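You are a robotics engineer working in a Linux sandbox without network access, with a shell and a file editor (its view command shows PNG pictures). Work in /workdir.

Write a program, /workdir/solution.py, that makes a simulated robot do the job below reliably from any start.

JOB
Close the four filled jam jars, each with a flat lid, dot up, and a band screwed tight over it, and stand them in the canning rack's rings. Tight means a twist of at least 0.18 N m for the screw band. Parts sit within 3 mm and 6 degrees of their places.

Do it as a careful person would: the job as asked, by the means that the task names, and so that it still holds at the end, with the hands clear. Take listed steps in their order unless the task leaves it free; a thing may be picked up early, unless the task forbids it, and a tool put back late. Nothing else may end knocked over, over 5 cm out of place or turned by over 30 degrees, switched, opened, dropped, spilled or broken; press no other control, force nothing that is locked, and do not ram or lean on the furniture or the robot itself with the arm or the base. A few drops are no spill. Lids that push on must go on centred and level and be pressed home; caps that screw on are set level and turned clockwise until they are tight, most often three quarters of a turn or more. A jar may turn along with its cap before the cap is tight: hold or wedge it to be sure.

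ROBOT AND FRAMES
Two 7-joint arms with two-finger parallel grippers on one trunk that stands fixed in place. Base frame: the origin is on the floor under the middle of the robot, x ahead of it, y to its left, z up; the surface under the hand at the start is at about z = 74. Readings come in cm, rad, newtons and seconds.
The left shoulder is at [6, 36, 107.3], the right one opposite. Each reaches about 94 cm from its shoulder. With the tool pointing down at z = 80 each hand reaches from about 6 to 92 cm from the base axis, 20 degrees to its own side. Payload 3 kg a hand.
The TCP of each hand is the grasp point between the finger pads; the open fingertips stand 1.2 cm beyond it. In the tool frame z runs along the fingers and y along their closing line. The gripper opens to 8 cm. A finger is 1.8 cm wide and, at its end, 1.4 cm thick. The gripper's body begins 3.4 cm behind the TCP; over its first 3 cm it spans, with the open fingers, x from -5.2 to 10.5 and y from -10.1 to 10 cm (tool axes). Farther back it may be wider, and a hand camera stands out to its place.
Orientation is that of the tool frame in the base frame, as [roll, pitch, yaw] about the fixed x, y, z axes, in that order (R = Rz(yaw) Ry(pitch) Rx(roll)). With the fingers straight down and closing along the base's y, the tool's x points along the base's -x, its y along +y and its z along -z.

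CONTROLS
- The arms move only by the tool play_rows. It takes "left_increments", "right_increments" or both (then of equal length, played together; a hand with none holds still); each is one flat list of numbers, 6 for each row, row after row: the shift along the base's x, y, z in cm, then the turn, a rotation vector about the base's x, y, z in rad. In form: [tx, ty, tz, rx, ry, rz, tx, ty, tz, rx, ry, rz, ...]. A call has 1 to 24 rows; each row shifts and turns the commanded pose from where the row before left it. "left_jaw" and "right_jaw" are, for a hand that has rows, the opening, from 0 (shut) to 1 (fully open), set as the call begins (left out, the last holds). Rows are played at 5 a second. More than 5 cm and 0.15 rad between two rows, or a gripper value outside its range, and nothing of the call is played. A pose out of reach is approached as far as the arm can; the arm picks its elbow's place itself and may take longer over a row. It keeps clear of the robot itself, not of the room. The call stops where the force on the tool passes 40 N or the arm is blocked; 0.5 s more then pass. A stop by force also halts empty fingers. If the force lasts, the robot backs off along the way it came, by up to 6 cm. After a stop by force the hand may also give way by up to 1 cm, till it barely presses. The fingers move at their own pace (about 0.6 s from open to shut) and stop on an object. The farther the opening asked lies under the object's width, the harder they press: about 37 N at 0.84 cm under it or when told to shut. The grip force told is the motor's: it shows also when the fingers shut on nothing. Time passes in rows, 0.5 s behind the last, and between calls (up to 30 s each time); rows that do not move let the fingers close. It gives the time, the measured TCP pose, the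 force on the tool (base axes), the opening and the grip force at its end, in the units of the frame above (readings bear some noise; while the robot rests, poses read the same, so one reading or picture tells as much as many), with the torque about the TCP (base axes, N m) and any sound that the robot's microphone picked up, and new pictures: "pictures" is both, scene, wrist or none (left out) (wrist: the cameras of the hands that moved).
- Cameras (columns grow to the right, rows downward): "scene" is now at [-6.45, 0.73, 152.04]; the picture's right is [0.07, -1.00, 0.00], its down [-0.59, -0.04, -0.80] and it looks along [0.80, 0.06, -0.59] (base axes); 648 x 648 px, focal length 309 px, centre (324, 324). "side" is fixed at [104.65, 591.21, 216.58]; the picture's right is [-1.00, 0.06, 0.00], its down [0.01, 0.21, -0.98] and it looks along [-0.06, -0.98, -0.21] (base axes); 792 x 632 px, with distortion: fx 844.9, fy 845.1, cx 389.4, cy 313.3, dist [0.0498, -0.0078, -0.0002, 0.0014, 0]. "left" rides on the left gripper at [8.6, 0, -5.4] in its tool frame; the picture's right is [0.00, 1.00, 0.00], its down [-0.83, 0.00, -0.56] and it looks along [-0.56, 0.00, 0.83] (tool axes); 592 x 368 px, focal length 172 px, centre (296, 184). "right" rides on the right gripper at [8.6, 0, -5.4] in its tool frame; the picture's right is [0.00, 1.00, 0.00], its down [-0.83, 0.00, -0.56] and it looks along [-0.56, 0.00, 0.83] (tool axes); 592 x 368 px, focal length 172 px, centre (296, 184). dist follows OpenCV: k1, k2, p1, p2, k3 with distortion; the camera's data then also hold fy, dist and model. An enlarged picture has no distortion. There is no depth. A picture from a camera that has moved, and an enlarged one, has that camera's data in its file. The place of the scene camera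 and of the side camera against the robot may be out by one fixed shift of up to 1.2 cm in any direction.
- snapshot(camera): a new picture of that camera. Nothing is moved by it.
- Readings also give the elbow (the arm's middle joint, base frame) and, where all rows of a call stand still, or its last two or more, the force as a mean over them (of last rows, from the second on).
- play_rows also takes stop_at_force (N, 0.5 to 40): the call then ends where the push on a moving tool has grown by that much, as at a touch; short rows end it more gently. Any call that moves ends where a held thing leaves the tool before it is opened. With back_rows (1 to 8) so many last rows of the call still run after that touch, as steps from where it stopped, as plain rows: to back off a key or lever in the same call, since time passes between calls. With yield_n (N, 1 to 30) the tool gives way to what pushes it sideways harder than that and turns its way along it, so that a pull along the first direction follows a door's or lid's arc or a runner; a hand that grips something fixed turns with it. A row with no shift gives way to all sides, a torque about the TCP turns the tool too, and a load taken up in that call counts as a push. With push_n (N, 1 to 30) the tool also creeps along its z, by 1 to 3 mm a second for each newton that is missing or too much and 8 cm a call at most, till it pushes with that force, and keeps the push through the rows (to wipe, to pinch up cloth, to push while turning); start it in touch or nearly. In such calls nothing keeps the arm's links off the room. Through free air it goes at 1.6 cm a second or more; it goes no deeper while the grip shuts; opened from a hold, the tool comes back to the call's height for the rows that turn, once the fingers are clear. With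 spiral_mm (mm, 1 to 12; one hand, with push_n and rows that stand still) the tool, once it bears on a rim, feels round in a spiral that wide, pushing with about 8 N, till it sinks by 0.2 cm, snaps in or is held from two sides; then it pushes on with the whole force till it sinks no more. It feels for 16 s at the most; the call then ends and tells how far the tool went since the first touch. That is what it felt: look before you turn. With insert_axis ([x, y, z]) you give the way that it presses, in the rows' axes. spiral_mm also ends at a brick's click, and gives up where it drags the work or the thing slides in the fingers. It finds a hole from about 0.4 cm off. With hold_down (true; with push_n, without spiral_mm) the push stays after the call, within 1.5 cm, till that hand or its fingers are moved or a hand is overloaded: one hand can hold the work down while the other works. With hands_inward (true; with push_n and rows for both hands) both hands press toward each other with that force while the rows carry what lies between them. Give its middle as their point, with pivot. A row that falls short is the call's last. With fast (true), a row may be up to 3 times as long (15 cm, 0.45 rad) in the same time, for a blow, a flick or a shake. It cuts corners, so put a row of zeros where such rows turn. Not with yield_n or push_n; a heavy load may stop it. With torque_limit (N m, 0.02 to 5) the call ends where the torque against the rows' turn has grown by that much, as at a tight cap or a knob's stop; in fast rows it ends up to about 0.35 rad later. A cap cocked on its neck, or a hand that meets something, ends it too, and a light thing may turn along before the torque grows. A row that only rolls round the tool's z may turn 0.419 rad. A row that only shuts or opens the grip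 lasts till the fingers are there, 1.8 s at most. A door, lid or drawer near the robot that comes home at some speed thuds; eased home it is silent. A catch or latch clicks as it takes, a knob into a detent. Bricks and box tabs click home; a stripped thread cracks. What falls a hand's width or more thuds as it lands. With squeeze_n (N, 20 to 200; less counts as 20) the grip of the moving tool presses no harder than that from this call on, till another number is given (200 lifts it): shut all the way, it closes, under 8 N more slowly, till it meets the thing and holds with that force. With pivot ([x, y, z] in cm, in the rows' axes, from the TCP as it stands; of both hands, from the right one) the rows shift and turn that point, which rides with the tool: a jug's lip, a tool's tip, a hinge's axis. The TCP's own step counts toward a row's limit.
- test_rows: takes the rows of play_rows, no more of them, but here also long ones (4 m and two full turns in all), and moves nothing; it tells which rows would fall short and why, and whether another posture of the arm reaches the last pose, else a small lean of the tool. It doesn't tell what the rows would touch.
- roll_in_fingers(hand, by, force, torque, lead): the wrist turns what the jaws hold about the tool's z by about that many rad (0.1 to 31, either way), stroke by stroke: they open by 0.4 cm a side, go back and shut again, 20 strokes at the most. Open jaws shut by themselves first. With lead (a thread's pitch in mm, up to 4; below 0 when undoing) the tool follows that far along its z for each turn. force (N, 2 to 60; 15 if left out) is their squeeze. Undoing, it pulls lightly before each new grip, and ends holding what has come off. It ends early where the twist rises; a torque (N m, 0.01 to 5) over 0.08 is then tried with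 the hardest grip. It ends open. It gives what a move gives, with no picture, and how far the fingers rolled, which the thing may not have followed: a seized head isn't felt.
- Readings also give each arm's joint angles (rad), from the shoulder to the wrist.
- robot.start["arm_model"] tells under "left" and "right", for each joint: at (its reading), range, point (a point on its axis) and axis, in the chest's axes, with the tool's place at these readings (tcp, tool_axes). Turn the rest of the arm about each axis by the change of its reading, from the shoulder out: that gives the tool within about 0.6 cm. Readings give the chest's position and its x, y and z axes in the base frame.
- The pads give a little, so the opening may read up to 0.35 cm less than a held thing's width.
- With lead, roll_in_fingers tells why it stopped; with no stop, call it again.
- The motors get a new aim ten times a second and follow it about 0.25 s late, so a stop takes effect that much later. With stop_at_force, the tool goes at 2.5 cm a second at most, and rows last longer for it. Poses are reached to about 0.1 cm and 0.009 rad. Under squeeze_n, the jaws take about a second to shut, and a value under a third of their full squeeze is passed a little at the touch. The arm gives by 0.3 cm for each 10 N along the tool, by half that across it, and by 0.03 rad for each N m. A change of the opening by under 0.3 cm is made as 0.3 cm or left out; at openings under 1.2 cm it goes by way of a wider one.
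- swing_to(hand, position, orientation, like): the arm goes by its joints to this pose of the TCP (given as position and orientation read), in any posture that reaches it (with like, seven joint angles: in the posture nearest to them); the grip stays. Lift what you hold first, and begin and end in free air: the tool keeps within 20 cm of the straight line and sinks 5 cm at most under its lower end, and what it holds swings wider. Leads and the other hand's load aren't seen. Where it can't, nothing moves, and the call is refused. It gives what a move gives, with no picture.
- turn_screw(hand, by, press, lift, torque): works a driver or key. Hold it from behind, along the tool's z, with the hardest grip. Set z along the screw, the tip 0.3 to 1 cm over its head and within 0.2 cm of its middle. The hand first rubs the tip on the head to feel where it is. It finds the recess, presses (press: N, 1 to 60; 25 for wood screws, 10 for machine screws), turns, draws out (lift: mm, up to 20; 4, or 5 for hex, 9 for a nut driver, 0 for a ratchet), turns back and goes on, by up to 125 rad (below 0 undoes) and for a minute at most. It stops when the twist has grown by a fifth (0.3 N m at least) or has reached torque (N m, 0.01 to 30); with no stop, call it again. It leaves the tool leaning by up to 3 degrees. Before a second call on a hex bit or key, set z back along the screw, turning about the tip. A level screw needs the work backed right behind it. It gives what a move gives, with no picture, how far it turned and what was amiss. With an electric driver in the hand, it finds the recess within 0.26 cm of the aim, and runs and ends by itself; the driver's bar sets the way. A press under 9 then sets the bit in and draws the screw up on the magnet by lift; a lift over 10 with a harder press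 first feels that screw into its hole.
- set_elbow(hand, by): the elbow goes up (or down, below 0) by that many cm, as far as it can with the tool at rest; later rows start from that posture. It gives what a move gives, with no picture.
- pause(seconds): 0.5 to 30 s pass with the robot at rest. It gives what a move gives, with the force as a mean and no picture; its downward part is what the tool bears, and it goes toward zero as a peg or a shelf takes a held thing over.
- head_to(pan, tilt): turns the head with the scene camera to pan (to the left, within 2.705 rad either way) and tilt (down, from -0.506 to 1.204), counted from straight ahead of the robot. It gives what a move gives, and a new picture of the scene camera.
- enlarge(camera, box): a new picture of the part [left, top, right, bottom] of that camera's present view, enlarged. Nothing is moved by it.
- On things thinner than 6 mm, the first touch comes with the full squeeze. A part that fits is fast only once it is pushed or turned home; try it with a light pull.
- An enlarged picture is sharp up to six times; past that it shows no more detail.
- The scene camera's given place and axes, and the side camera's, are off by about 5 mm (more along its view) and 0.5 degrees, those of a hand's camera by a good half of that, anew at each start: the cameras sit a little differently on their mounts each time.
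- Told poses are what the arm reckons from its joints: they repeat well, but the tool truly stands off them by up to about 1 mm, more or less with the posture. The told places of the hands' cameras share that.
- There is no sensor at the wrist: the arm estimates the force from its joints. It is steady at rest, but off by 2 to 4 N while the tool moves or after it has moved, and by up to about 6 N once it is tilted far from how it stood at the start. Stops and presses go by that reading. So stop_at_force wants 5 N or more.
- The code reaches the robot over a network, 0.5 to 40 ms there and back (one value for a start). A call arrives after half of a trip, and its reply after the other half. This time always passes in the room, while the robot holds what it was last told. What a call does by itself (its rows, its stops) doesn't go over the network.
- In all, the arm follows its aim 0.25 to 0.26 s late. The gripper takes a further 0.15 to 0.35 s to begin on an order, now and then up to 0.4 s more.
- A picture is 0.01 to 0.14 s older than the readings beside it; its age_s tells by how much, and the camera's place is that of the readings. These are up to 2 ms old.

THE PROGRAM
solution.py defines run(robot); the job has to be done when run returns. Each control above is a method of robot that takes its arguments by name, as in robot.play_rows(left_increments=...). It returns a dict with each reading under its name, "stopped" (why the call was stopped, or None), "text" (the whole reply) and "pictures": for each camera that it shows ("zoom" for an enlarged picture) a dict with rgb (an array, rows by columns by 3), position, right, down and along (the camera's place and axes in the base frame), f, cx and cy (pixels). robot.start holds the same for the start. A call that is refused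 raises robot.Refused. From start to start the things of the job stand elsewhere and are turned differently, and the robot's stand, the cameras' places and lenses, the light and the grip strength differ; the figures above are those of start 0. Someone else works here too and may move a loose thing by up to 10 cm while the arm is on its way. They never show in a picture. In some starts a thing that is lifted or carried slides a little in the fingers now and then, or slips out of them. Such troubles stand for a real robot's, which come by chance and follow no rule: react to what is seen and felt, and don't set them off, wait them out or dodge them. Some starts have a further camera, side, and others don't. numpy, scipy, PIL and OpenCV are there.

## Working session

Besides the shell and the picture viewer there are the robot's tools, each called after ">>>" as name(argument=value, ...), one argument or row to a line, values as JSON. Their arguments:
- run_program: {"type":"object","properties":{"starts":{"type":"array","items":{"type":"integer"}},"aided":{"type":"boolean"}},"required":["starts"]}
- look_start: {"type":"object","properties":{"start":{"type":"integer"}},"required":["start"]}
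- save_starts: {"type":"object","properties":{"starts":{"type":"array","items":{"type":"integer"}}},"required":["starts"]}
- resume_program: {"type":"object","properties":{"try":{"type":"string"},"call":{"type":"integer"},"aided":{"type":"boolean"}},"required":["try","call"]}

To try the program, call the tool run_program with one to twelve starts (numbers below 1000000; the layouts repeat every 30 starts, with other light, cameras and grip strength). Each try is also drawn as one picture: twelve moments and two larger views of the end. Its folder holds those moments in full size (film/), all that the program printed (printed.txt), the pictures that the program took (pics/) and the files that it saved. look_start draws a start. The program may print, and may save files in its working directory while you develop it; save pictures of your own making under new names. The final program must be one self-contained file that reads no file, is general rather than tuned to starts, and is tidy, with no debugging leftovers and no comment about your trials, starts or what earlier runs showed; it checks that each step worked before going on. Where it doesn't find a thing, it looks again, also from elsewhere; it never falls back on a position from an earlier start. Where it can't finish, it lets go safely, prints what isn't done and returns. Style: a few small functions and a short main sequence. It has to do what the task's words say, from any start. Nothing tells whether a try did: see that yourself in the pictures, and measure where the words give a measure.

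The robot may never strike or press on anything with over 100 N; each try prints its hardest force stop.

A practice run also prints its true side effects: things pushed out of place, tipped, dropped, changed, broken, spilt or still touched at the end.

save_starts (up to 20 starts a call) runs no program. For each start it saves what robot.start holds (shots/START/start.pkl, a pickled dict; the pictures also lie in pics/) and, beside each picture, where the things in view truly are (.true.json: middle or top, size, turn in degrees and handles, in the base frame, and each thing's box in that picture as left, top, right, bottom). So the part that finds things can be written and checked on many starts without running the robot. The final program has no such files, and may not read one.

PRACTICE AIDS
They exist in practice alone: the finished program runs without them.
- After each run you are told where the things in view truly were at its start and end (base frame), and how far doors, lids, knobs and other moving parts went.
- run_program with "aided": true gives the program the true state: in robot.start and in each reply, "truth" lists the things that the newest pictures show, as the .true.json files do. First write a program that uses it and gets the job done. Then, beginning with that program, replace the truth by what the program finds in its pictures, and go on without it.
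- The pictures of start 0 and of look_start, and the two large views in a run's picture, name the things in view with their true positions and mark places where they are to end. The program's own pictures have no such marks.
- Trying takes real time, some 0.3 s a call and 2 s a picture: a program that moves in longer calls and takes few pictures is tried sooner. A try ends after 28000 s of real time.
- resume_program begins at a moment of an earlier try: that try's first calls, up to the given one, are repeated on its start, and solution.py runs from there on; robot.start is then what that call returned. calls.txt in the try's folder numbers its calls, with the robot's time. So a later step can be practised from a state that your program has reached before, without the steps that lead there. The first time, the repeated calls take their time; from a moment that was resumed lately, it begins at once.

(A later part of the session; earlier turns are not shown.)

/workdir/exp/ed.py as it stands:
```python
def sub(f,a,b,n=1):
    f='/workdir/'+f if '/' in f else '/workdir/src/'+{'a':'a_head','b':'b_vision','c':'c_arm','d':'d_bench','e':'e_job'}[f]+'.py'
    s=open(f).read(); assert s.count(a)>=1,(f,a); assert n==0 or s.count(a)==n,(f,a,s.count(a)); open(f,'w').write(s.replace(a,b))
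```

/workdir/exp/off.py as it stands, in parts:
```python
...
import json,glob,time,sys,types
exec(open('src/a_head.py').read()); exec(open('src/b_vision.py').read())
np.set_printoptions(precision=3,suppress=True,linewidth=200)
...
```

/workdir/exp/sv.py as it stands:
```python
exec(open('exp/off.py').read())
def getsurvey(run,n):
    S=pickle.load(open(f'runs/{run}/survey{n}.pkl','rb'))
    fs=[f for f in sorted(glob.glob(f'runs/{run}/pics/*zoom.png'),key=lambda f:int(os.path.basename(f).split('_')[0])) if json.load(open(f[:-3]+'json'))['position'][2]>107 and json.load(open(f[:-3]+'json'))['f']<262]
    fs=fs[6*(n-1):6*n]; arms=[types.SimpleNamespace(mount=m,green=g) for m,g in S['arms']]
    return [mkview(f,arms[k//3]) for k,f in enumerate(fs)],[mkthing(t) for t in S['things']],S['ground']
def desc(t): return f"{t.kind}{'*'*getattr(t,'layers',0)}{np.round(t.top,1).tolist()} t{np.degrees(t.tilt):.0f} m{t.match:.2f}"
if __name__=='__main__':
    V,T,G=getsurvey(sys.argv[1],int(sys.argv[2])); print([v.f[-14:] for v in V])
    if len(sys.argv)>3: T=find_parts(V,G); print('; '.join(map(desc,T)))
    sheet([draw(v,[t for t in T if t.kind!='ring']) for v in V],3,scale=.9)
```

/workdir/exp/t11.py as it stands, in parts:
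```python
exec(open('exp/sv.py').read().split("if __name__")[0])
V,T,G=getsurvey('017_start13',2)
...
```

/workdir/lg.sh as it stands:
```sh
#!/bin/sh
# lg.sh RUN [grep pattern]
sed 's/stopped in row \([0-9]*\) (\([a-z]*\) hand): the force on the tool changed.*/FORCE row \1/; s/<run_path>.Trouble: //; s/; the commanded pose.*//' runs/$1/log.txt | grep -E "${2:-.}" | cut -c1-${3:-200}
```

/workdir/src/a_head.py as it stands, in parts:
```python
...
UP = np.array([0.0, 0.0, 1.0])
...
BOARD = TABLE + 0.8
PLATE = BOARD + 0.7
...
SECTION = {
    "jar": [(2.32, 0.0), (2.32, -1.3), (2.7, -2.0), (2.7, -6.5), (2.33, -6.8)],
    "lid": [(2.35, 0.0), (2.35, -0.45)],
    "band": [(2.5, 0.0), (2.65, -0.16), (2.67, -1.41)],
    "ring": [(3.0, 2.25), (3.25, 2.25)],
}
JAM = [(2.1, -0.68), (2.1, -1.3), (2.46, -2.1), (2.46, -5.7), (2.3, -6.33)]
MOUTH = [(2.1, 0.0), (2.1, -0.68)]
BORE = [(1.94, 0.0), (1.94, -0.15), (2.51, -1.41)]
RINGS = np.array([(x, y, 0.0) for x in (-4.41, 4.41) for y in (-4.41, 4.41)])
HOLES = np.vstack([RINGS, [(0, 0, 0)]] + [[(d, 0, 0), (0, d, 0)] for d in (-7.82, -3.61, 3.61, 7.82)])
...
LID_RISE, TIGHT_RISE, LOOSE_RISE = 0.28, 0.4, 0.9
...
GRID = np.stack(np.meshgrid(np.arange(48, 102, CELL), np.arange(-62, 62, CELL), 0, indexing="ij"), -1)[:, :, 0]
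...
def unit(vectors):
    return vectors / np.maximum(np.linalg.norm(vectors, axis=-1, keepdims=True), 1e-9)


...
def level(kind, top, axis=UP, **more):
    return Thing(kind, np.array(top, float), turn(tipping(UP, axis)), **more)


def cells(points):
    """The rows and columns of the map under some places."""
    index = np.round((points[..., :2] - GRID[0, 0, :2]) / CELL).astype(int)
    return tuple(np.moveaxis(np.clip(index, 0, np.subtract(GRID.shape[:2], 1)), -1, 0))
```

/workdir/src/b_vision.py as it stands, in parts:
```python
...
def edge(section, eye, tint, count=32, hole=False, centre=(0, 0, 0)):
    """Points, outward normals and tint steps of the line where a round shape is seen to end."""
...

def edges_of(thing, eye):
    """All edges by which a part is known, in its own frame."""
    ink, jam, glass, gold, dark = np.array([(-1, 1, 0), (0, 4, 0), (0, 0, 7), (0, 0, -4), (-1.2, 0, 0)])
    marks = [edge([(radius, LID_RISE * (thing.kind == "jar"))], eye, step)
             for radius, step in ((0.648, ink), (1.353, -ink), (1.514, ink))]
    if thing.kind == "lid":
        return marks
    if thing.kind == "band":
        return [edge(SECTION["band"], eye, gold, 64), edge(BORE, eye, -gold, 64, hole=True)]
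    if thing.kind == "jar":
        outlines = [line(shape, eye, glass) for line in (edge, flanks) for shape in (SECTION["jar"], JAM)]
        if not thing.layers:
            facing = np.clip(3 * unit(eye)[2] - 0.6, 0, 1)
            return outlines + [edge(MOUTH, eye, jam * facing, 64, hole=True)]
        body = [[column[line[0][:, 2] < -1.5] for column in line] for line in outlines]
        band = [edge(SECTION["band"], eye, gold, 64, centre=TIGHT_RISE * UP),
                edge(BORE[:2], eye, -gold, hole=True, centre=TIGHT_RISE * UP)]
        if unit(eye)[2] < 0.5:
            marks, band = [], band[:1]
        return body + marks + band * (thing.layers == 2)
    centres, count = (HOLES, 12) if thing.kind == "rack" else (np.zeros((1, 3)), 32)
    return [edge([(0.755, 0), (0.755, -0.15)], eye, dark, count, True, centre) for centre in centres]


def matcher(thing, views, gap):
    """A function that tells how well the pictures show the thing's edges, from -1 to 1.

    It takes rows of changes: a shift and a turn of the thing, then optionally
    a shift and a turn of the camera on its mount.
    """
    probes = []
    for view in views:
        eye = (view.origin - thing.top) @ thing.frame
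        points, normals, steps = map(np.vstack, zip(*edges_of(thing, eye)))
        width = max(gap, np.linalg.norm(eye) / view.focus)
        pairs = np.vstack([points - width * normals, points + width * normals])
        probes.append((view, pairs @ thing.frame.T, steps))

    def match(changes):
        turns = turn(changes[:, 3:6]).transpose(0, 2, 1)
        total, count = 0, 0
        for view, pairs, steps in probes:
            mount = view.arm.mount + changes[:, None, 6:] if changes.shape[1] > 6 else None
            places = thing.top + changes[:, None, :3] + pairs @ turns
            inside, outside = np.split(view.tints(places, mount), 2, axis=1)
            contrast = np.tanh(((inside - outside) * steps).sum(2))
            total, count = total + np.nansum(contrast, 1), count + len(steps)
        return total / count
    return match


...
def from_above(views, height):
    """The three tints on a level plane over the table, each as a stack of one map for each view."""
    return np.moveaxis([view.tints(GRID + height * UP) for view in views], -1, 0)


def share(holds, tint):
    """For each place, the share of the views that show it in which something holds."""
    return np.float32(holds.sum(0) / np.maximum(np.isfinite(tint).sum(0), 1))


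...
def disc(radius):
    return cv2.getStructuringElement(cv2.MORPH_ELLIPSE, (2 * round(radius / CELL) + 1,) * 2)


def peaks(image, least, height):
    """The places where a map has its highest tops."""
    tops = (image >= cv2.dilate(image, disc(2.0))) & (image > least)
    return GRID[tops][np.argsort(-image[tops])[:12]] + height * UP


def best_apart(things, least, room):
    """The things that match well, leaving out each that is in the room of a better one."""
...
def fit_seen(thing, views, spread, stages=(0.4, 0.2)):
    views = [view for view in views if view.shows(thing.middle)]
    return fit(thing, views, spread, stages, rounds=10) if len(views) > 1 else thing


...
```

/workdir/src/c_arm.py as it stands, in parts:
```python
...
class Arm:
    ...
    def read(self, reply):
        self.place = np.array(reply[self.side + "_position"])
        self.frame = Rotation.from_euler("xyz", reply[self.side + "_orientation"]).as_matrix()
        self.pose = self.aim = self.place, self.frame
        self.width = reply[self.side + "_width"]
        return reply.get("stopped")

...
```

```bash
cd /workdir && for r in 017_start1 017_start13 017_start28; do echo $r; ./lg.sh $r 'screw|seen band\[[0-9., -]*, 8[12]\.' 190; done
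```

```text
017_start1
[105 t177]    seen band[64.94, 16.57, 82.12] t1.7 m0.66 d [ 0.08 -0.03 -0.38]  | err [-0.08, -0.12, -0.38] t0
[107 t182]    seen band[64.93, 16.71, 82.34] t1.9 m0.71 d [ 0.07  0.11 -0.16]  | err [-0.05, 0.03, -0.16] t0
[111 t194]   screw False turned 4.39 [65.15 16.62 81.6 ] w 5.33 F [-5.4, 3.4, 28.9] Tz 0.16
[117 t206]    seen band[65.16, 16.6, 82.1] t1.5 m0.82 d [ 0.01 -0.02 -0.03]  | err [-0.04, 0.02, -0.1] t0
[121 t218]   screw True turned 3.7 [65.54 16.6  81.43] w 5.22 F [-1.3, 0.4, 0.0] Tz -0.1
[122 t220]   screw True turned 0.07 [65.75 16.71 81.4 ] w 5.22 F [-1.0, 1.4, 4.3] Tz -0.1
[128 t231]    seen band[65.59, 16.6, 81.97] t1.0 m0.85 d [-0.16 -0.11  0.07]  | err [-0.1, -0.09, -0.03] t0
[252 t440]    seen band[65.96, -10.83, 81.59] t3.8 m0.69 d [-0.02  0.11 -0.91]  | err [-0.07, 0.33, -0.91] t0
[282 t510]    seen band[65.78, -11.26, 82.43] t1.4 m0.68 d [-0.09 -0.11 -0.07]  | err [-0.23, -0.04, -0.06] t0
[286 t522]   screw False turned 4.4 [ 66.19 -11.34  81.68] w 5.22 F [2.2, -2.2, 28.0] Tz -0.03
[292 t534]    seen band[65.87, -11.25, 82.17] t1.7 m0.85 d [-0.32  0.09 -0.07]  | err [-0.26, -0.05, -0.03] t0
[296 t547]   screw True turned 3.79 [ 66.3  -11.05  81.3 ] w 5.22 F [-0.1, -3.5, -0.2] Tz -0.09
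[297 t549]   screw True turned 0.1 [ 66.45 -10.84  81.26] w 5.22 F [-2.7, -2.1, 2.0] Tz -0.06
[303 t560]    seen band[66.22, -10.88, 82.05] t0.6 m0.87 d [-0.23 -0.04  0.08]  | err [-0.18, 0.03, 0.05] t0
[423 t749]    seen band[66.2, -10.88, 82.47] t3.8 m0.67 d [ 0.02 -0.   -0.03]  | err [0.02, 0.18, -0.03] t0
[425 t754]    seen band[66.06, -11.12, 82.47] t1.8 m0.67 d [-0.11 -0.24 -0.03]  | err [-0.15, 0.0, -0.03] t0
[429 t766]   screw False turned 4.4 [ 66.43 -11.11  81.68] w 5.29 F [-4.8, -7.5, 30.4] Tz -0.16
[435 t778]    seen band[66.27, -11.05, 82.12] t2.0 m0.82 d [-0.16  0.06 -0.15]  | err [-0.25, -0.05, -0.08] t0
[440 t791]   screw True turned 3.66 [ 66.77 -10.96  81.29] w 5.29 F [-0.6, -4.0, 0.2] Tz -0.11
[441 t794]   screw True turned 0.18 [ 66.96 -10.59  81.32] w 5.29 F [-2.4, -1.8, 3.1] Tz -0.13
[446 t804]    seen band[66.69, -10.56, 82.07] t0.7 m0.85 d [-0.27  0.03  0.16]  | err [-0.11, 0.05, 0.07] t0
[562 t991]    seen band[66.19, -10.99, 82.43] t3.1 m0.70 d [ 0.05 -0.12 -0.07]  | err [0.01, 0.18, -0.07] t0
[564 t996]    seen band[66.01, -11.22, 82.48] t1.8 m0.67 d [-0.12 -0.35 -0.02]  | err [-0.19, 0.01, -0.02] t0
[568 t1008]   screw False turned 4.4 [ 66.29 -11.11  81.68] w 5.22 F [-7.2, -2.3, 28.0] Tz -0.17
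[574 t1021]    seen band[66.18, -11.08, 82.17] t1.7 m0.89 d [-0.11  0.03 -0.1 ]  | err [-0.24, -0.08, -0.03] t0
[579 t1033]   screw True turned 3.86 [ 66.59 -11.07  81.3 ] w 5.22 F [0.1, -1.3, 1.1] Tz -0.16
[580 t1035]   screw True turned 0.01 [ 66.7  -11.03  81.32] w 5.22 F [-1.7, -2.1, 2.9] Tz -0.18
[586 t1046]    seen band[66.66, -10.38, 82.03] t0.9 m0.80 d [-0.04  0.65  0.06]  | err [-0.14, 0.03, 0.03] t0
017_start13
[132 t222]    seen band[65.59, 14.13, 82.45] t1.2 m0.68 d [ 0.09 -0.09 -0.05]  | err [-0.02, 0.01, -0.05] t0
[137 t231]    seen band[65.78, 14.18, 82.49] t0.9 m0.72 d [ 0.29 -0.03 -0.01]  | err [0.17, 0.08, -0.01] t0
[141 t244]   screw False turned 4.4 [65.79 14.09 81.5 ] w 5.26 F [-8.4, 3.8, 28.6] Tz 0.1
[147 t256]    seen band[66.05, 14.2, 82.07] t2.7 m0.82 d [ 0.26  0.11 -0.22]  | err [0.18, 0.22, -0.13] t0
[152 t268]   screw True turned 1.8 [66.26 13.98 81.51] w 5.35 F [-2.0, -2.0, 2.6] Tz 0.07
[153 t271]   screw False turned 0.4 [66.3  13.93 81.47] w 5.35 F [-7.6, 0.8, 27.2] Tz 0.06
[158 t280]    seen band[66.41, 14.23, 82.01] t0.4 m0.86 d [0.11 0.3  0.14]  | err [0.11, 0.13, -0.09] t0
[162 t289]   screw True turned 1.39 [66.66 14.08 81.26] w 5.26 F [-2.9, -2.3, 2.1] Tz -0.01
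[163 t292]   screw True turned 0.18 [67.02 14.2  81.24] w 5.26 F [-1.8, -1.2, 1.2] Tz -0.05
[168 t299]    seen band[66.94, 14.31, 81.96] t0.2 m0.84 d [-0.08  0.11  0.15]  | err [0.14, 0.11, -0.04] t0
[297 t558]    seen band[65.47, -13.75, 81.93] t0.5 m0.80 d [ 0.1  -0.01 -0.57]  | err [0.07, -0.05, -0.07] t0
[302 t567]   screw True turned 0.25 [ 65.76 -13.32  81.44] w 5.28 F [1.5, 0.8, 0.6] Tz -0.02
[303 t570]   screw True turned 0.22 [ 65.92 -12.99  81.44] w 5.28 F [-1.4, -1.4, 6.4] Tz 0.0
[307 t574]    seen band[65.91, -13.02, 81.98] t0.8 m0.86 d [-0.01 -0.03  0.26]  | err [0.1, -0.01, -0.02] t0
[429 t767]    seen band[65.59, -13.41, 82.4] t1.4 m0.66 d [-0.15 -0.03 -0.1 ]  | err [0.0, 0.09, -0.1] t0
[431 t771]    seen band[65.67, -13.56, 82.42] t1.0 m0.69 d [-0.07 -0.17 -0.08]  | err [0.06, -0.05, -0.08] t0
[435 t784]   screw False turned 4.4 [ 65.77 -13.38  81.48] w 5.3 F [-8.3, -0.4, 28.2] Tz -0.02
[441 t796]    seen band[65.9, -13.4, 82.16] t1.9 m0.82 d [ 0.13 -0.02 -0.06]  | err [-0.02, -0.02, -0.04] t0
[446 t811]   screw True turned 4.01 [ 66.55 -13.34  81.43] w 5.3 F [-0.9, 1.9, 1.9] Tz 0.01
[447 t813]   screw True turned 0.13 [ 66.88 -13.22  81.43] w 5.3 F [-0.7, 0.8, 4.5] Tz -0.01
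[452 t824]    seen band[67.05, -13.25, 81.9] t1.1 m0.88 d [ 0.17 -0.03 -0.05]  | err [0.04, 0.05, -0.1] t0
017_start28
[133 t212]    seen band[66.2, -11.07, 81.79] t5.3 m0.62 d [ 0.12 -0.17 -0.71]  | err [0.08, -0.11, -0.71] t0
[139 t224]    seen band[66.05, -11.02, 82.42] t1.0 m0.68 d [-0.02 -0.12 -0.08]  | err [-0.05, -0.11, -0.08] t0
[143 t236]   screw False turned 4.39 [ 66.26 -10.92  81.66] w 5.29 F [-3.4, -1.2, 28.3] Tz 0.07
[149 t249]    seen band[66.16, -10.89, 82.15] t1.6 m0.81 d [-0.1   0.03 -0.07]  | err [-0.06, -0.08, -0.05] t0
[153 t263]   screw True turned 4.28 [ 66.79 -11.18  81.32] w 5.29 F [-0.1, -0.6, 1.6] Tz 0.02
[154 t264]   screw True turned 0.01 [ 66.85 -11.13  81.26] w 5.29 F [-3.1, 0.6, 5.8] Tz -0.26
[160 t276]    seen band[66.88, -11.2, 82.0] t0.8 m0.87 d [ 0.03 -0.07  0.05]  | err [-0.03, -0.0, 0.0] t0
[287 t496]    seen band[66.19, -11.41, 82.33] t0.8 m0.74 d [ 0.1  -0.29 -0.17]  | err [0.1, 0.2, -0.17] t0
[289 t500]    seen band[66.13, -11.64, 82.39] t1.5 m0.69 d [ 0.05 -0.52 -0.11]  | err [0.02, -0.02, -0.11] t0
[293 t511]   screw True turned 1.71 [ 66.31 -11.46  81.83] w 5.22 F [1.1, -2.0, 0.8] Tz -0.25
[294 t514]   screw True turned 0.17 [ 66.46 -11.41  81.85] w 5.22 F [-0.1, -1.2, 2.0] Tz -0.08
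[298 t520]    seen band[66.38, -11.53, 82.19] t1.9 m0.75 d [-0.08 -0.12  0.  ]  | err [-0.13, -0.05, -0.11] t0
```

```bash
cd /workdir && ./lg.sh 017_start13 '^\[(2[4-9][0-9]|30[0-9]) ' 220; ./lg.sh 017_start28 '^\[(2[7-9][0-9]|3[0-9][0-9]) ' 220
```

```text
[241 t430] PICK band[59.11, -21.62, 76.23] t0.0 m0.44 right lean 0 to [ 65.75 -13.5   82.5 ] score 10.0
[243 t433]    seen band[59.05, -21.35, 76.07] t14.1 m0.86 d [-0.06  0.27 -0.16]  | err [0.02, 0.05, -0.01] t15
[246 t436]    seen band[59.04, -21.37, 76.1] t13.9 m0.89 d [-0.01 -0.02  0.03]  | err [0.01, 0.03, 0.02] t15
[251 t444]   held right w 5.26 lean 9 at [ 59.03 -21.26  76.21] miss [-0.08  0.11 -0.03]
[254 t448]    seen jar*[65.67, -13.57, 81.57] t0.0 m0.57 d [-0.08 -0.07 -0.03]  | err [-0.03, 0.03, -0.03] t0
[255 t448]    seen band[66.32, -11.72, 89.93] t2.9 m0.88 d [-0.1  -0.03 -0.05]  | err [0.04, 0.11, -0.07] t2
[259 t456]   felt True [ 65.67 -13.4   83.53] sank 0.16 F [0.1, -0.3, 1.8]
[260 t473]    play_rows {'push_n': 10, 'spiral_mm': 3, 'insert_axis': [0, 0, -1]} the right tool went since the first touch: [0.05, 0.0, -0.27]
[260 t473]   spiral [ 65.69 -13.38  83.27]
[260 t473] LETGO right [ 65.69 -13.38  83.27] 5.24 a band did not come to rest at its height
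[267 t489]   felt False [ 59.1  -21.26  75.96] sank 2.29 F [-1.0, -0.2, 9.0]
[294 t535] SURVEY rack [72.24  1.49 75.5 ] 0.69 jar**[65.37, -13.75, 81.83] t0.0 m2.00; jar[73.3, 36.52, 81.64] t0.2 m0.60; jar[65.41, 28.62, 81.68] t1.5 m0.56; jar[51.34, 14.74, 76.45] t92.4 m0.27; lid[74.07, -22.48, 77
[297 t558]    seen band[65.47, -13.75, 81.93] t0.5 m0.80 d [ 0.1  -0.01 -0.57]  | err [0.07, -0.05, -0.07] t0
[302 t567]    play_rows {'push_n': 28, 'torque_limit': 0.25} stopped in row 6 (right hand): the torque grew by the amount asked
[302 t567]   screw True turned 0.25 [ 65.76 -13.32  81.44] w 5.28 F [1.5, 0.8, 0.6] Tz -0.02
[303 t570]    play_rows {'push_n': 28, 'torque_limit': 0.25} stopped in row 9 (right hand): the torque grew by the amount asked
[303 t570]   screw True turned 0.22 [ 65.92 -12.99  81.44] w 5.28 F [-1.4, -1.4, 6.4] Tz 0.0
[307 t574]    seen band[65.91, -13.02, 81.98] t0.8 m0.86 d [-0.01 -0.03  0.26]  | err [0.1, -0.01, -0.02] t0
[308 t574] PICK jar**[65.91, -13.02, 81.6] t0.0 m0.00 right lean 9 to [76.54 -3.03 82.3 ] score 15.6
[274 t463]   held right w 5.26 lean 0 at [ 64.63 -21.83  76.33] miss [ 0.01 -0.13 -0.04]
[277 t466]    seen jar*[66.09, -11.12, 81.58] t0.0 m0.70 d [ 0.05  0.01 -0.02]  | err [0.09, 0.08, -0.02] t0
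[278 t466]    seen band[66.09, -10.99, 90.02] t1.1 m0.76 d [ 0.1   0.04 -0.06]  | err [0.01, 0.22, 0.02] t0
[282 t474]   felt True [ 66.08 -11.34  82.88] sank 0.73 F [-1.1, 0.3, 0.6]
[283 t491]    play_rows {'push_n': 10, 'spiral_mm': 3, 'insert_axis': [0, 0, -1]} the right tool went since the first touch: [0.14, 0.14, -0.53]
[283 t491]   spiral [ 66.26 -11.19  82.34]
[287 t496]    seen band[66.19, -11.41, 82.33] t0.8 m0.74 d [ 0.1  -0.29 -0.17]  | err [0.1, 0.2, -0.17] t0
[289 t500]    seen band[66.13, -11.64, 82.39] t1.5 m0.69 d [ 0.05 -0.52 -0.11]  | err [0.02, -0.02, -0.11] t0
[293 t511]    play_rows {'push_n': 28, 'torque_limit': 0.25} stopped in row 13 (right hand): the torque grew by the amount asked
[293 t511]   screw True turned 1.71 [ 66.31 -11.46  81.83] w 5.22 F [1.1, -2.0, 0.8] Tz -0.25
[294 t514]    play_rows {'push_n': 28, 'torque_limit': 0.25} stopped in row 8 (right hand): the torque grew by the amount asked
[294 t514]   screw True turned 0.17 [ 66.46 -11.41  81.85] w 5.22 F [-0.1, -1.2, 2.0] Tz -0.08
[298 t520]    seen band[66.38, -11.53, 82.19] t1.9 m0.75 d [-0.08 -0.12  0.  ]  | err [-0.13, -0.05, -0.11] t0
[299 t520] PICK jar**[66.38, -11.53, 81.6] t0.0 m4.06 right lean -14 to [79.76 -2.25 82.3 ] score 13.2
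[301 t525]    seen jar**[66.63, -11.17, 81.73] t3.1 m0.57 d [0.25 0.36 0.13]  | err [0.04, 0.16, 0.14] t0
[304 t527]    seen jar**[66.46, -11.32, 81.7] t0.9 m0.56 d [-0.17 -0.14 -0.03]  | err [-0.0, 0.14, 0.1] t0
[309 t536]   held right w 5.35 lean -14 at [ 66.38 -11.45  79.51] miss [-0.04 -0.02 -0.15]
[310 t537]    play_rows {} stopped in row 4 (right hand): the held thing left the tool
[310 t537] LETGO right [ 66.35 -11.45  87.62] 4.19 the right arm was stopped: stopped in row 4 (right hand): the held thing left the tool
[312 t541]    play_rows {'stop_at_force': 15} FORCE row 2
[312 t541] END real 752 cpu 63
```

```bash
cd /workdir && cp -r src src_bak4 && cat > /tmp/e1.py <<'E'
exec(open('exp/ed.py').read())
sub('a',"BORE = [(1.94, 0.0), (1.94, -0.15), (2.51, -1.41)]","LIP = [(1.94, 0.0), (1.94, -0.15)]")
s=open('src/b_vision.py').read()
i=s.index("def edges_of"); j=s.index("def matcher")
s=s[:i]+'''def only(line, keep):
    return [column[keep] for column in line]


def edges_of(thing, eye):
    """All edges by which a part is known, in its own frame."""
    ink, jam, glass, gold, dark = np.array([(-1, 1, 0), (0, 4, 0), (0, 0, 7), (0, 0, -4), (-1.2, 0, 0)])
    if thing.kind in ("rack", "ring"):
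        centres, count = (HOLES, 12) if thing.kind == "rack" else (np.zeros((1, 3)), 32)
        return [edge([(0.755, 0), (0.755, -0.15)], eye, dark, count, True, centre) for centre in centres]
    on_jar = (thing.kind == "jar") * UP
    marks = [edge([(radius, 0)], eye, step, centre=LID_RISE * on_jar)
             for radius, step in ((0.648, ink), (1.353, -ink), (1.514, ink))]
    lip = edge(LIP, eye, -gold, 64, True, TIGHT_RISE * on_jar)
    band = [edge(SECTION["band"], eye, gold, 64, centre=TIGHT_RISE * on_jar), only(lip, lip[0][:, :2] @ eye[:2] > 0)]
    if thing.kind != "jar":
        return marks if thing.kind == "lid" else band
    outlines = [line(shape, eye, glass) for line in (edge, flanks) for shape in (SECTION["jar"], JAM)]
    if not thing.layers:
        facing = np.clip(3 * unit(eye)[2] - 0.6, 0, 1)
        return outlines + [edge(MOUTH, eye, jam * facing, 64, hole=True)]
    if unit(eye)[2] < 0.5:
        marks, band = [], band[:1]
    return [only(line, line[0][:, 2] < -1.5) for line in outlines] + marks + band * (thing.layers == 2)


'''+s[j:]
open('src/b_vision.py','w').write(s)
E
python3 /tmp/e1.py; cat > exp/t16.py <<'E'
exec(open('exp/sv.py').read().split("if __name__")[0])
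def fb(views, region):
    ring = np.float32(disc(2.6)) - np.pad(disc(2.0), 2)
    out=[]
    for height in BOARD + np.array([1.2, 7.0, 7.7]):
        purple = from_above(views, height)[2]
        gold = share(purple < -0.18, purple) ** 2
        im=cv2.filter2D(gold, -1, ring / ring.sum())
        for top in peaks(im * region, 0.08, height):
            b=fit_seen(level("band", top), views, [0.5, 0.5, 0.3, 0, 0, 0]); b.resp=im[cells(top)]; out.append(b)
    return out
for run in sys.argv[1:]:
    for n in range(1,len(glob.glob(f'runs/{run}/survey*.pkl'))+1):
        V,T,G=getsurvey(run,n)
        board = np.uint8(G == np.float32(BOARD))
        region = (cv2.dilate(board, disc(13.0)) > 0) & (G < PLATE) & (GRID[..., 0] > 51)
        B=fb(V,region); K=best_apart(B,0.1,2.0)
        print(run,n,len(B),' '.join(f"{np.round(b.top).astype(int).tolist()}m{b.match:.2f}r{b.resp:.2f}".replace(' ','') for b in K))
E
python3 exp/t16.py 017_start1 017_start13 017_start28 016_start26
```

```text
017_start1 1 26 [64,-14,76]m0.51r0.86 [59,-33,76]m0.51r0.76 [69,-31,76]m0.48r0.90 [87,-34,76]m0.45r0.68 [61,-33,81]m0.20r0.09 [85,-35,81]m0.19r0.09 [61,-29,83]m0.16r0.12 [70,-29,82]m0.13r0.11 [67,-30,81]m0.11r0.12
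017_start1 2 33 [80,6,83]m0.82r0.53 [69,-31,76]m0.50r0.89 [59,-33,76]m0.48r0.74 [87,-34,77]m0.40r0.62 [85,-35,81]m0.19r0.10 [61,-33,81]m0.19r0.09 [57,-36,76]m0.15r0.19 [61,-30,82]m0.14r0.10 [69,-29,82]m0.13r0.08 [82,-33,81]m0.13r0.08 [61,-25,82]m0.13r0.09 [70,-25,81]m0.13r0.09 [75,7,83]m0.12r0.13 [69,-32,82]m0.11r0.09 [80,2,82]m0.11r0.11 [67,-30,82]m0.11r0.09
017_start1 3 33 [80,6,83]m0.79r0.53 [66,-11,83]m0.78r0.75 [69,-31,76]m0.47r0.91 [59,-32,76]m0.46r0.80 [61,-33,81]m0.18r0.10 [61,-29,82]m0.16r0.13 [66,-31,81]m0.13r0.12 [69,-29,82]m0.13r0.10 [64,-7,83]m0.13r0.15 [75,7,83]m0.12r0.14 [65,-15,82]m0.11r0.15
017_start1 4 30 [80,-3,83]m0.79r0.62 [80,6,83]m0.77r0.46 [69,-31,76]m0.46r0.88 [59,-32,76]m0.42r0.80 [62,-33,81]m0.19r0.09 [61,-29,83]m0.17r0.12 [80,0,76]m0.17r0.16 [81,2,83]m0.16r0.26 [85,2,76]m0.15r0.13 [81,4,76]m0.15r0.15 [70,-28,82]m0.14r0.09 [67,-30,82]m0.13r0.12 [76,8,83]m0.12r0.13 [76,-4,83]m0.11r0.14
017_start1 5 31 [71,6,83]m0.84r0.41 [80,6,83]m0.81r0.42 [80,-3,83]m0.78r0.60 [59,-33,76]m0.47r0.76 [85,3,75]m0.18r0.12 [75,7,83]m0.18r0.19 [61,-30,83]m0.15r0.09 [57,-36,76]m0.15r0.19 [80,2,83]m0.14r0.17 [81,1,76]m0.14r0.15 [76,-5,83]m0.13r0.15 [61,-26,82]m0.12r0.09 [72,2,83]m0.11r0.12 [80,5,77]m0.10r0.12
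017_start1 6 35 [71,6,83]m0.84r0.62 [71,-3,83]m0.80r0.66 [80,-3,83]m0.78r0.48 [80,6,83]m0.77r0.46 [80,0,76]m0.18r0.16 [85,2,76]m0.17r0.12 [70,4,77]m0.17r0.16 [75,7,83]m0.16r0.20 [80,2,83]m0.15r0.18 [75,-3,83]m0.15r0.19 [70,2,83]m0.14r0.24 [80,4,77]m0.13r0.14 [71,0,77]m0.13r0.15 [74,3,77]m0.11r0.14 [68,-6,83]m0.10r0.11 [67,8,83]m0.10r0.10
017_start13 1 20 [60,-11,76]m0.59r0.73 [86,-35,76]m0.57r0.75 [68,-34,76]m0.54r0.97 [59,-22,76]m0.53r0.73 [85,-33,81]m0.20r0.09 [61,-15,83]m0.18r0.14 [69,-35,81]m0.16r0.08 [69,-31,81]m0.15r0.10 [85,-35,81]m0.14r0.08 [61,-21,82]m0.12r0.08 [72,-36,77]m0.11r0.23 [65,-37,76]m0.11r0.21 [82,-33,77]m0.10r0.25
017_start13 2 24 [67,14,82]m0.79r0.24 [86,-35,76]m0.55r0.77 [59,-22,76]m0.54r0.71 [68,-34,76]m0.52r0.97 [85,-35,81]m0.17r0.09 [68,-34,81]m0.16r0.10 [65,-33,82]m0.15r0.08 [69,-30,83]m0.14r0.13 [85,-32,81]m0.14r0.09 [64,11,82]m0.13r0.11 [68,19,82]m0.12r0.08 [66,-38,76]m0.11r0.22 [63,15,82]m0.11r0.10 [69,11,82]m0.11r0.13 [71,-37,76]m0.10r0.21 [64,-34,77]m0.10r0.18
017_start13 3 29 [65,-14,82]m0.78r0.68 [59,-21,76]m0.55r0.68 [68,-34,76]m0.55r0.96 [86,-35,76]m0.51r0.77 [85,-31,81]m0.18r0.09 [85,-35,81]m0.18r0.09 [69,-30,81]m0.17r0.11 [62,-19,77]m0.14r0.23 [69,-34,81]m0.14r0.09 [62,-16,82]m0.13r0.12 [65,-37,76]m0.13r0.21 [66,-18,82]m0.13r0.10 [59,-17,76]m0.13r0.18 [62,-11,82]m0.11r0.08 [71,-36,77]m0.11r0.23 [70,-13,82]m0.11r0.08 [63,-23,77]m0.11r0.18 [83,-32,77]m0.10r0.25
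017_start13 4 31 [77,-3,83]m0.82r0.58 [59,-21,76]m0.55r0.67 [86,-35,77]m0.55r0.77 [68,-34,77]m0.53r0.95 [81,-33,81]m0.21r0.11 [85,-32,82]m0.20r0.15 [85,-36,81]m0.19r0.09 [69,-35,82]m0.16r0.08 [66,-33,82]m0.16r0.08 [69,-31,83]m0.14r0.10 [69,-27,82]m0.13r0.09 [72,-36,77]m0.11r0.22 [67,-38,76]m0.11r0.22 [76,-7,83]m0.11r0.13
017_start13 5 33 [77,-3,83]m0.83r0.43 [77,6,83]m0.83r0.40 [86,-35,77]m0.60r0.80 [68,-34,77]m0.53r0.94 [81,-33,81]m0.20r0.09 [85,-35,82]m0.20r0.08 [85,-32,82]m0.17r0.08 [78,0,76]m0.16r0.13 [66,-33,82]m0.16r0.11 [69,-35,81]m0.15r0.11 [89,-38,76]m0.15r0.17 [69,-31,83]m0.15r0.16 [76,1,83]m0.14r0.12 [80,9,83]m0.12r0.09 [73,-5,83]m0.12r0.12 [73,7,83]m0.12r0.12 [81,2,77]m0.11r0.11 [75,-7,83]m0.11r0.15 [65,-37,76]m0.10r0.22 [77,3,76]m0.10r0.13
017_start28 1 26 [60,-2,76]m0.54r0.82 [68,-34,76]m0.45r0.91 [59,-33,75]m0.43r0.71 [65,-22,76]m0.43r0.79 [61,-34,81]m0.22r0.13 [61,-30,83]m0.16r0.13 [66,-33,81]m0.15r0.16 [68,-35,81]m0.15r0.08 [68,-31,82]m0.14r0.09 [66,-24,82]m0.13r0.08 [65,-37,76]m0.11r0.21 [63,-33,76]m0.10r0.26
017_start28 2 33 [80,7,83]m0.77r0.48 [68,-34,76]m0.49r0.89 [65,-22,76]m0.48r0.82 [59,-33,76]m0.44r0.73 [61,-33,82]m0.21r0.13 [69,-27,81]m0.14r0.12 [68,-31,83]m0.14r0.11 [65,-32,83]m0.14r0.14 [61,-29,82]m0.14r0.11 [61,-26,81]m0.13r0.10 [65,-24,83]m0.13r0.08 [69,-34,82]m0.13r0.14 [66,-38,75]m0.12r0.21 [59,-37,76]m0.11r0.21 [70,-37,76]m0.11r0.23 [62,-26,83]m0.11r0.08 [77,5,81]m0.10r0.12 [63,-34,75]m0.10r0.22
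016_start26 1 23 [65,-13,76]m0.60r0.92 [61,-21,77]m0.60r0.83 [65,-31,76]m0.58r0.89 [79,-30,77]m0.49r0.82 [66,-17,82]m0.13r0.10 [66,-28,82]m0.13r0.09 [64,-24,81]m0.13r0.09 [63,-17,76]m0.13r0.31 [67,-25,82]m0.12r0.11 [63,-16,82]m0.12r0.14 [63,-20,82]m0.11r0.08
016_start26 2 19 [61,-21,76]m0.61r0.86 [65,-13,76]m0.57r0.88 [65,-31,76]m0.53r0.88 [79,-30,77]m0.53r0.86 [63,-17,76]m0.14r0.33 [63,-15,82]m0.13r0.14 [66,-28,82]m0.13r0.10 [83,-32,76]m0.13r0.18 [63,-20,82]m0.12r0.11 [66,-17,82]m0.12r0.10 [60,-25,76]m0.10r0.18
016_start26 3 29 [80,6,83]m0.83r0.65 [61,-21,77]m0.61r0.87 [65,-31,76]m0.60r0.85 [79,-30,77]m0.52r0.82 [79,-28,83]m0.14r0.12 [79,-31,81]m0.14r0.09 [67,-28,83]m0.13r0.12 [66,-32,82]m0.13r0.09 [64,-24,82]m0.13r0.11 [67,-25,82]m0.12r0.12 [63,-20,82]m0.12r0.09 [76,8,83]m0.11r0.13 [65,-35,76]m0.11r0.19 [78,2,83]m0.10r0.13 [59,-25,76]m0.10r0.18 [83,-32,76]m0.10r0.17
016_start26 4 28 [80,6,83]m0.83r0.56 [65,-31,76]m0.59r0.87 [61,-21,76]m0.59r0.86 [79,-30,77]m0.54r0.81 [63,-20,83]m0.14r0.08 [78,-28,82]m0.13r0.10 [66,-28,83]m0.13r0.11 [66,-32,82]m0.13r0.08 [79,-31,82]m0.12r0.10 [63,-24,82]m0.12r0.09 [67,-24,83]m0.12r0.11 [64,-35,76]m0.11r0.19 [80,2,83]m0.11r0.12 [76,4,82]m0.10r0.13 [76,8,83]m0.10r0.13
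016_start26 5 26 [80,6,83]m0.80r0.43 [61,-21,76]m0.63r0.88 [65,-31,76]m0.57r0.89 [79,-30,77]m0.50r0.88 [78,-28,81]m0.16r0.09 [67,-28,83]m0.15r0.09 [66,-32,82]m0.14r0.09 [63,-20,82]m0.13r0.08 [64,-24,83]m0.13r0.09 [83,-32,76]m0.11r0.17 [59,-25,76]m0.11r0.18 [68,-24,83]m0.10r0.10
016_start26 6 21 [80,6,83]m0.84r0.43 [65,-31,76]m0.60r0.88 [61,-21,77]m0.58r0.89 [79,-30,77]m0.49r0.87 [67,-28,83]m0.14r0.12 [68,-24,82]m0.13r0.10 [76,7,83]m0.12r0.14 [64,-35,76]m0.11r0.19 [76,4,83]m0.10r0.14
016_start26 7 25 [80,6,83]m0.79r0.43 [61,-21,76]m0.56r0.87 [65,-31,76]m0.54r0.90 [79,-31,77]m0.50r0.84 [78,-28,83]m0.16r0.10 [66,-32,82]m0.14r0.09 [83,-32,76]m0.13r0.19 [66,-28,83]m0.12r0.10 [63,-20,82]m0.12r0.08 [63,-24,81]m0.11r0.08 [67,-24,83]m0.11r0.10 [59,-25,77]m0.10r0.18
016_start26 8 27 [80,6,83]m0.81r0.60 [61,-21,76]m0.59r0.86 [65,-31,76]m0.58r0.88 [79,-30,77]m0.50r0.84 [78,-27,82]m0.16r0.09 [66,-32,82]m0.14r0.09 [67,-28,83]m0.14r0.14 [63,-20,82]m0.12r0.09 [67,-24,82]m0.11r0.10 [64,-24,81]m0.11r0.09 [83,-33,76]m0.11r0.17 [60,-25,76]m0.11r0.18
016_start26 9 27 [80,6,83]m0.84r0.43 [68,-11,82]m0.80r0.23 [65,-31,76]m0.60r0.89 [79,-30,77]m0.49r0.84 [66,-32,82]m0.14r0.09 [70,-7,82]m0.13r0.12 [66,-29,82]m0.13r0.12 [67,-10,76]m0.12r0.09 [83,-31,76]m0.12r0.18 [65,-7,82]m0.11r0.12 [72,-11,82]m0.10r0.09 [72,-9,82]m0.10r0.09 [76,4,83]m0.10r0.14 [67,-15,82]m0.10r0.11
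016_start26 10 30 [80,6,83]m0.83r0.41 [80,-2,83]m0.83r0.62 [65,-31,76]m0.59r0.87 [79,-31,76]m0.48r0.76 [79,2,83]m0.16r0.24 [66,-32,82]m0.15r0.09 [78,-27,82]m0.14r0.09 [67,-28,83]m0.14r0.09 [76,-5,83]m0.12r0.15 [82,0,76]m0.12r0.16 [67,-24,82]m0.12r0.08 [76,8,83]m0.11r0.13 [63,-34,76]m0.11r0.18
016_start26 11 24 [80,-2,83]m0.84r0.60 [80,6,83]m0.79r0.58 [65,-31,76]m0.53r0.87 [79,-31,76]m0.53r0.85 [85,2,77]m0.22r0.15 [81,2,83]m0.18r0.20 [78,2,83]m0.16r0.26 [76,-5,83]m0.14r0.17 [94,3,82]m0.13r0.09 [81,-1,75]m0.12r0.14 [83,-32,76]m0.12r0.17 [67,-28,82]m0.12r0.10
016_start26 12 28 [80,-2,83]m0.84r0.59 [80,6,83]m0.80r0.50 [68,-11,82]m0.79r0.23 [65,-31,76]m0.53r0.91 [85,2,77]m0.19r0.13 [78,2,83]m0.14r0.27 [66,-27,81]m0.13r0.09 [72,-10,82]m0.12r0.12 [65,-7,82]m0.12r0.13 [76,-5,83]m0.12r0.16 [65,-14,82]m0.11r0.11 [67,-10,75]m0.11r0.10 [76,5,82]m0.10r0.17
016_start26 13 29 [80,-2,83]m0.84r0.49 [68,-10,82]m0.82r0.66 [80,6,83]m0.80r0.59 [65,-31,76]m0.57r0.86 [85,3,77]m0.21r0.15 [78,2,83]m0.15r0.16 [76,-5,83]m0.13r0.15 [67,-28,82]m0.13r0.12 [68,-10,76]m0.12r0.10 [66,-7,82]m0.11r0.11 [70,-15,82]m0.11r0.11 [76,0,83]m0.11r0.15 [81,0,77]m0.11r0.15 [65,-13,82]m0.10r0.12
016_start26 14 28 [80,-2,83]m0.84r0.48 [69,-10,82]m0.83r0.70 [80,6,83]m0.83r0.43 [65,-31,76]m0.58r0.86 [85,3,76]m0.21r0.16 [81,2,83]m0.16r0.18 [79,2,83]m0.15r0.26 [69,-9,76]m0.15r0.09 [71,-6,82]m0.15r0.12 [67,-28,83]m0.13r0.11 [66,-12,82]m0.12r0.11 [69,-14,82]m0.12r0.13 [74,-10,82]m0.11r0.13 [72,-13,82]m0.11r0.13
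```

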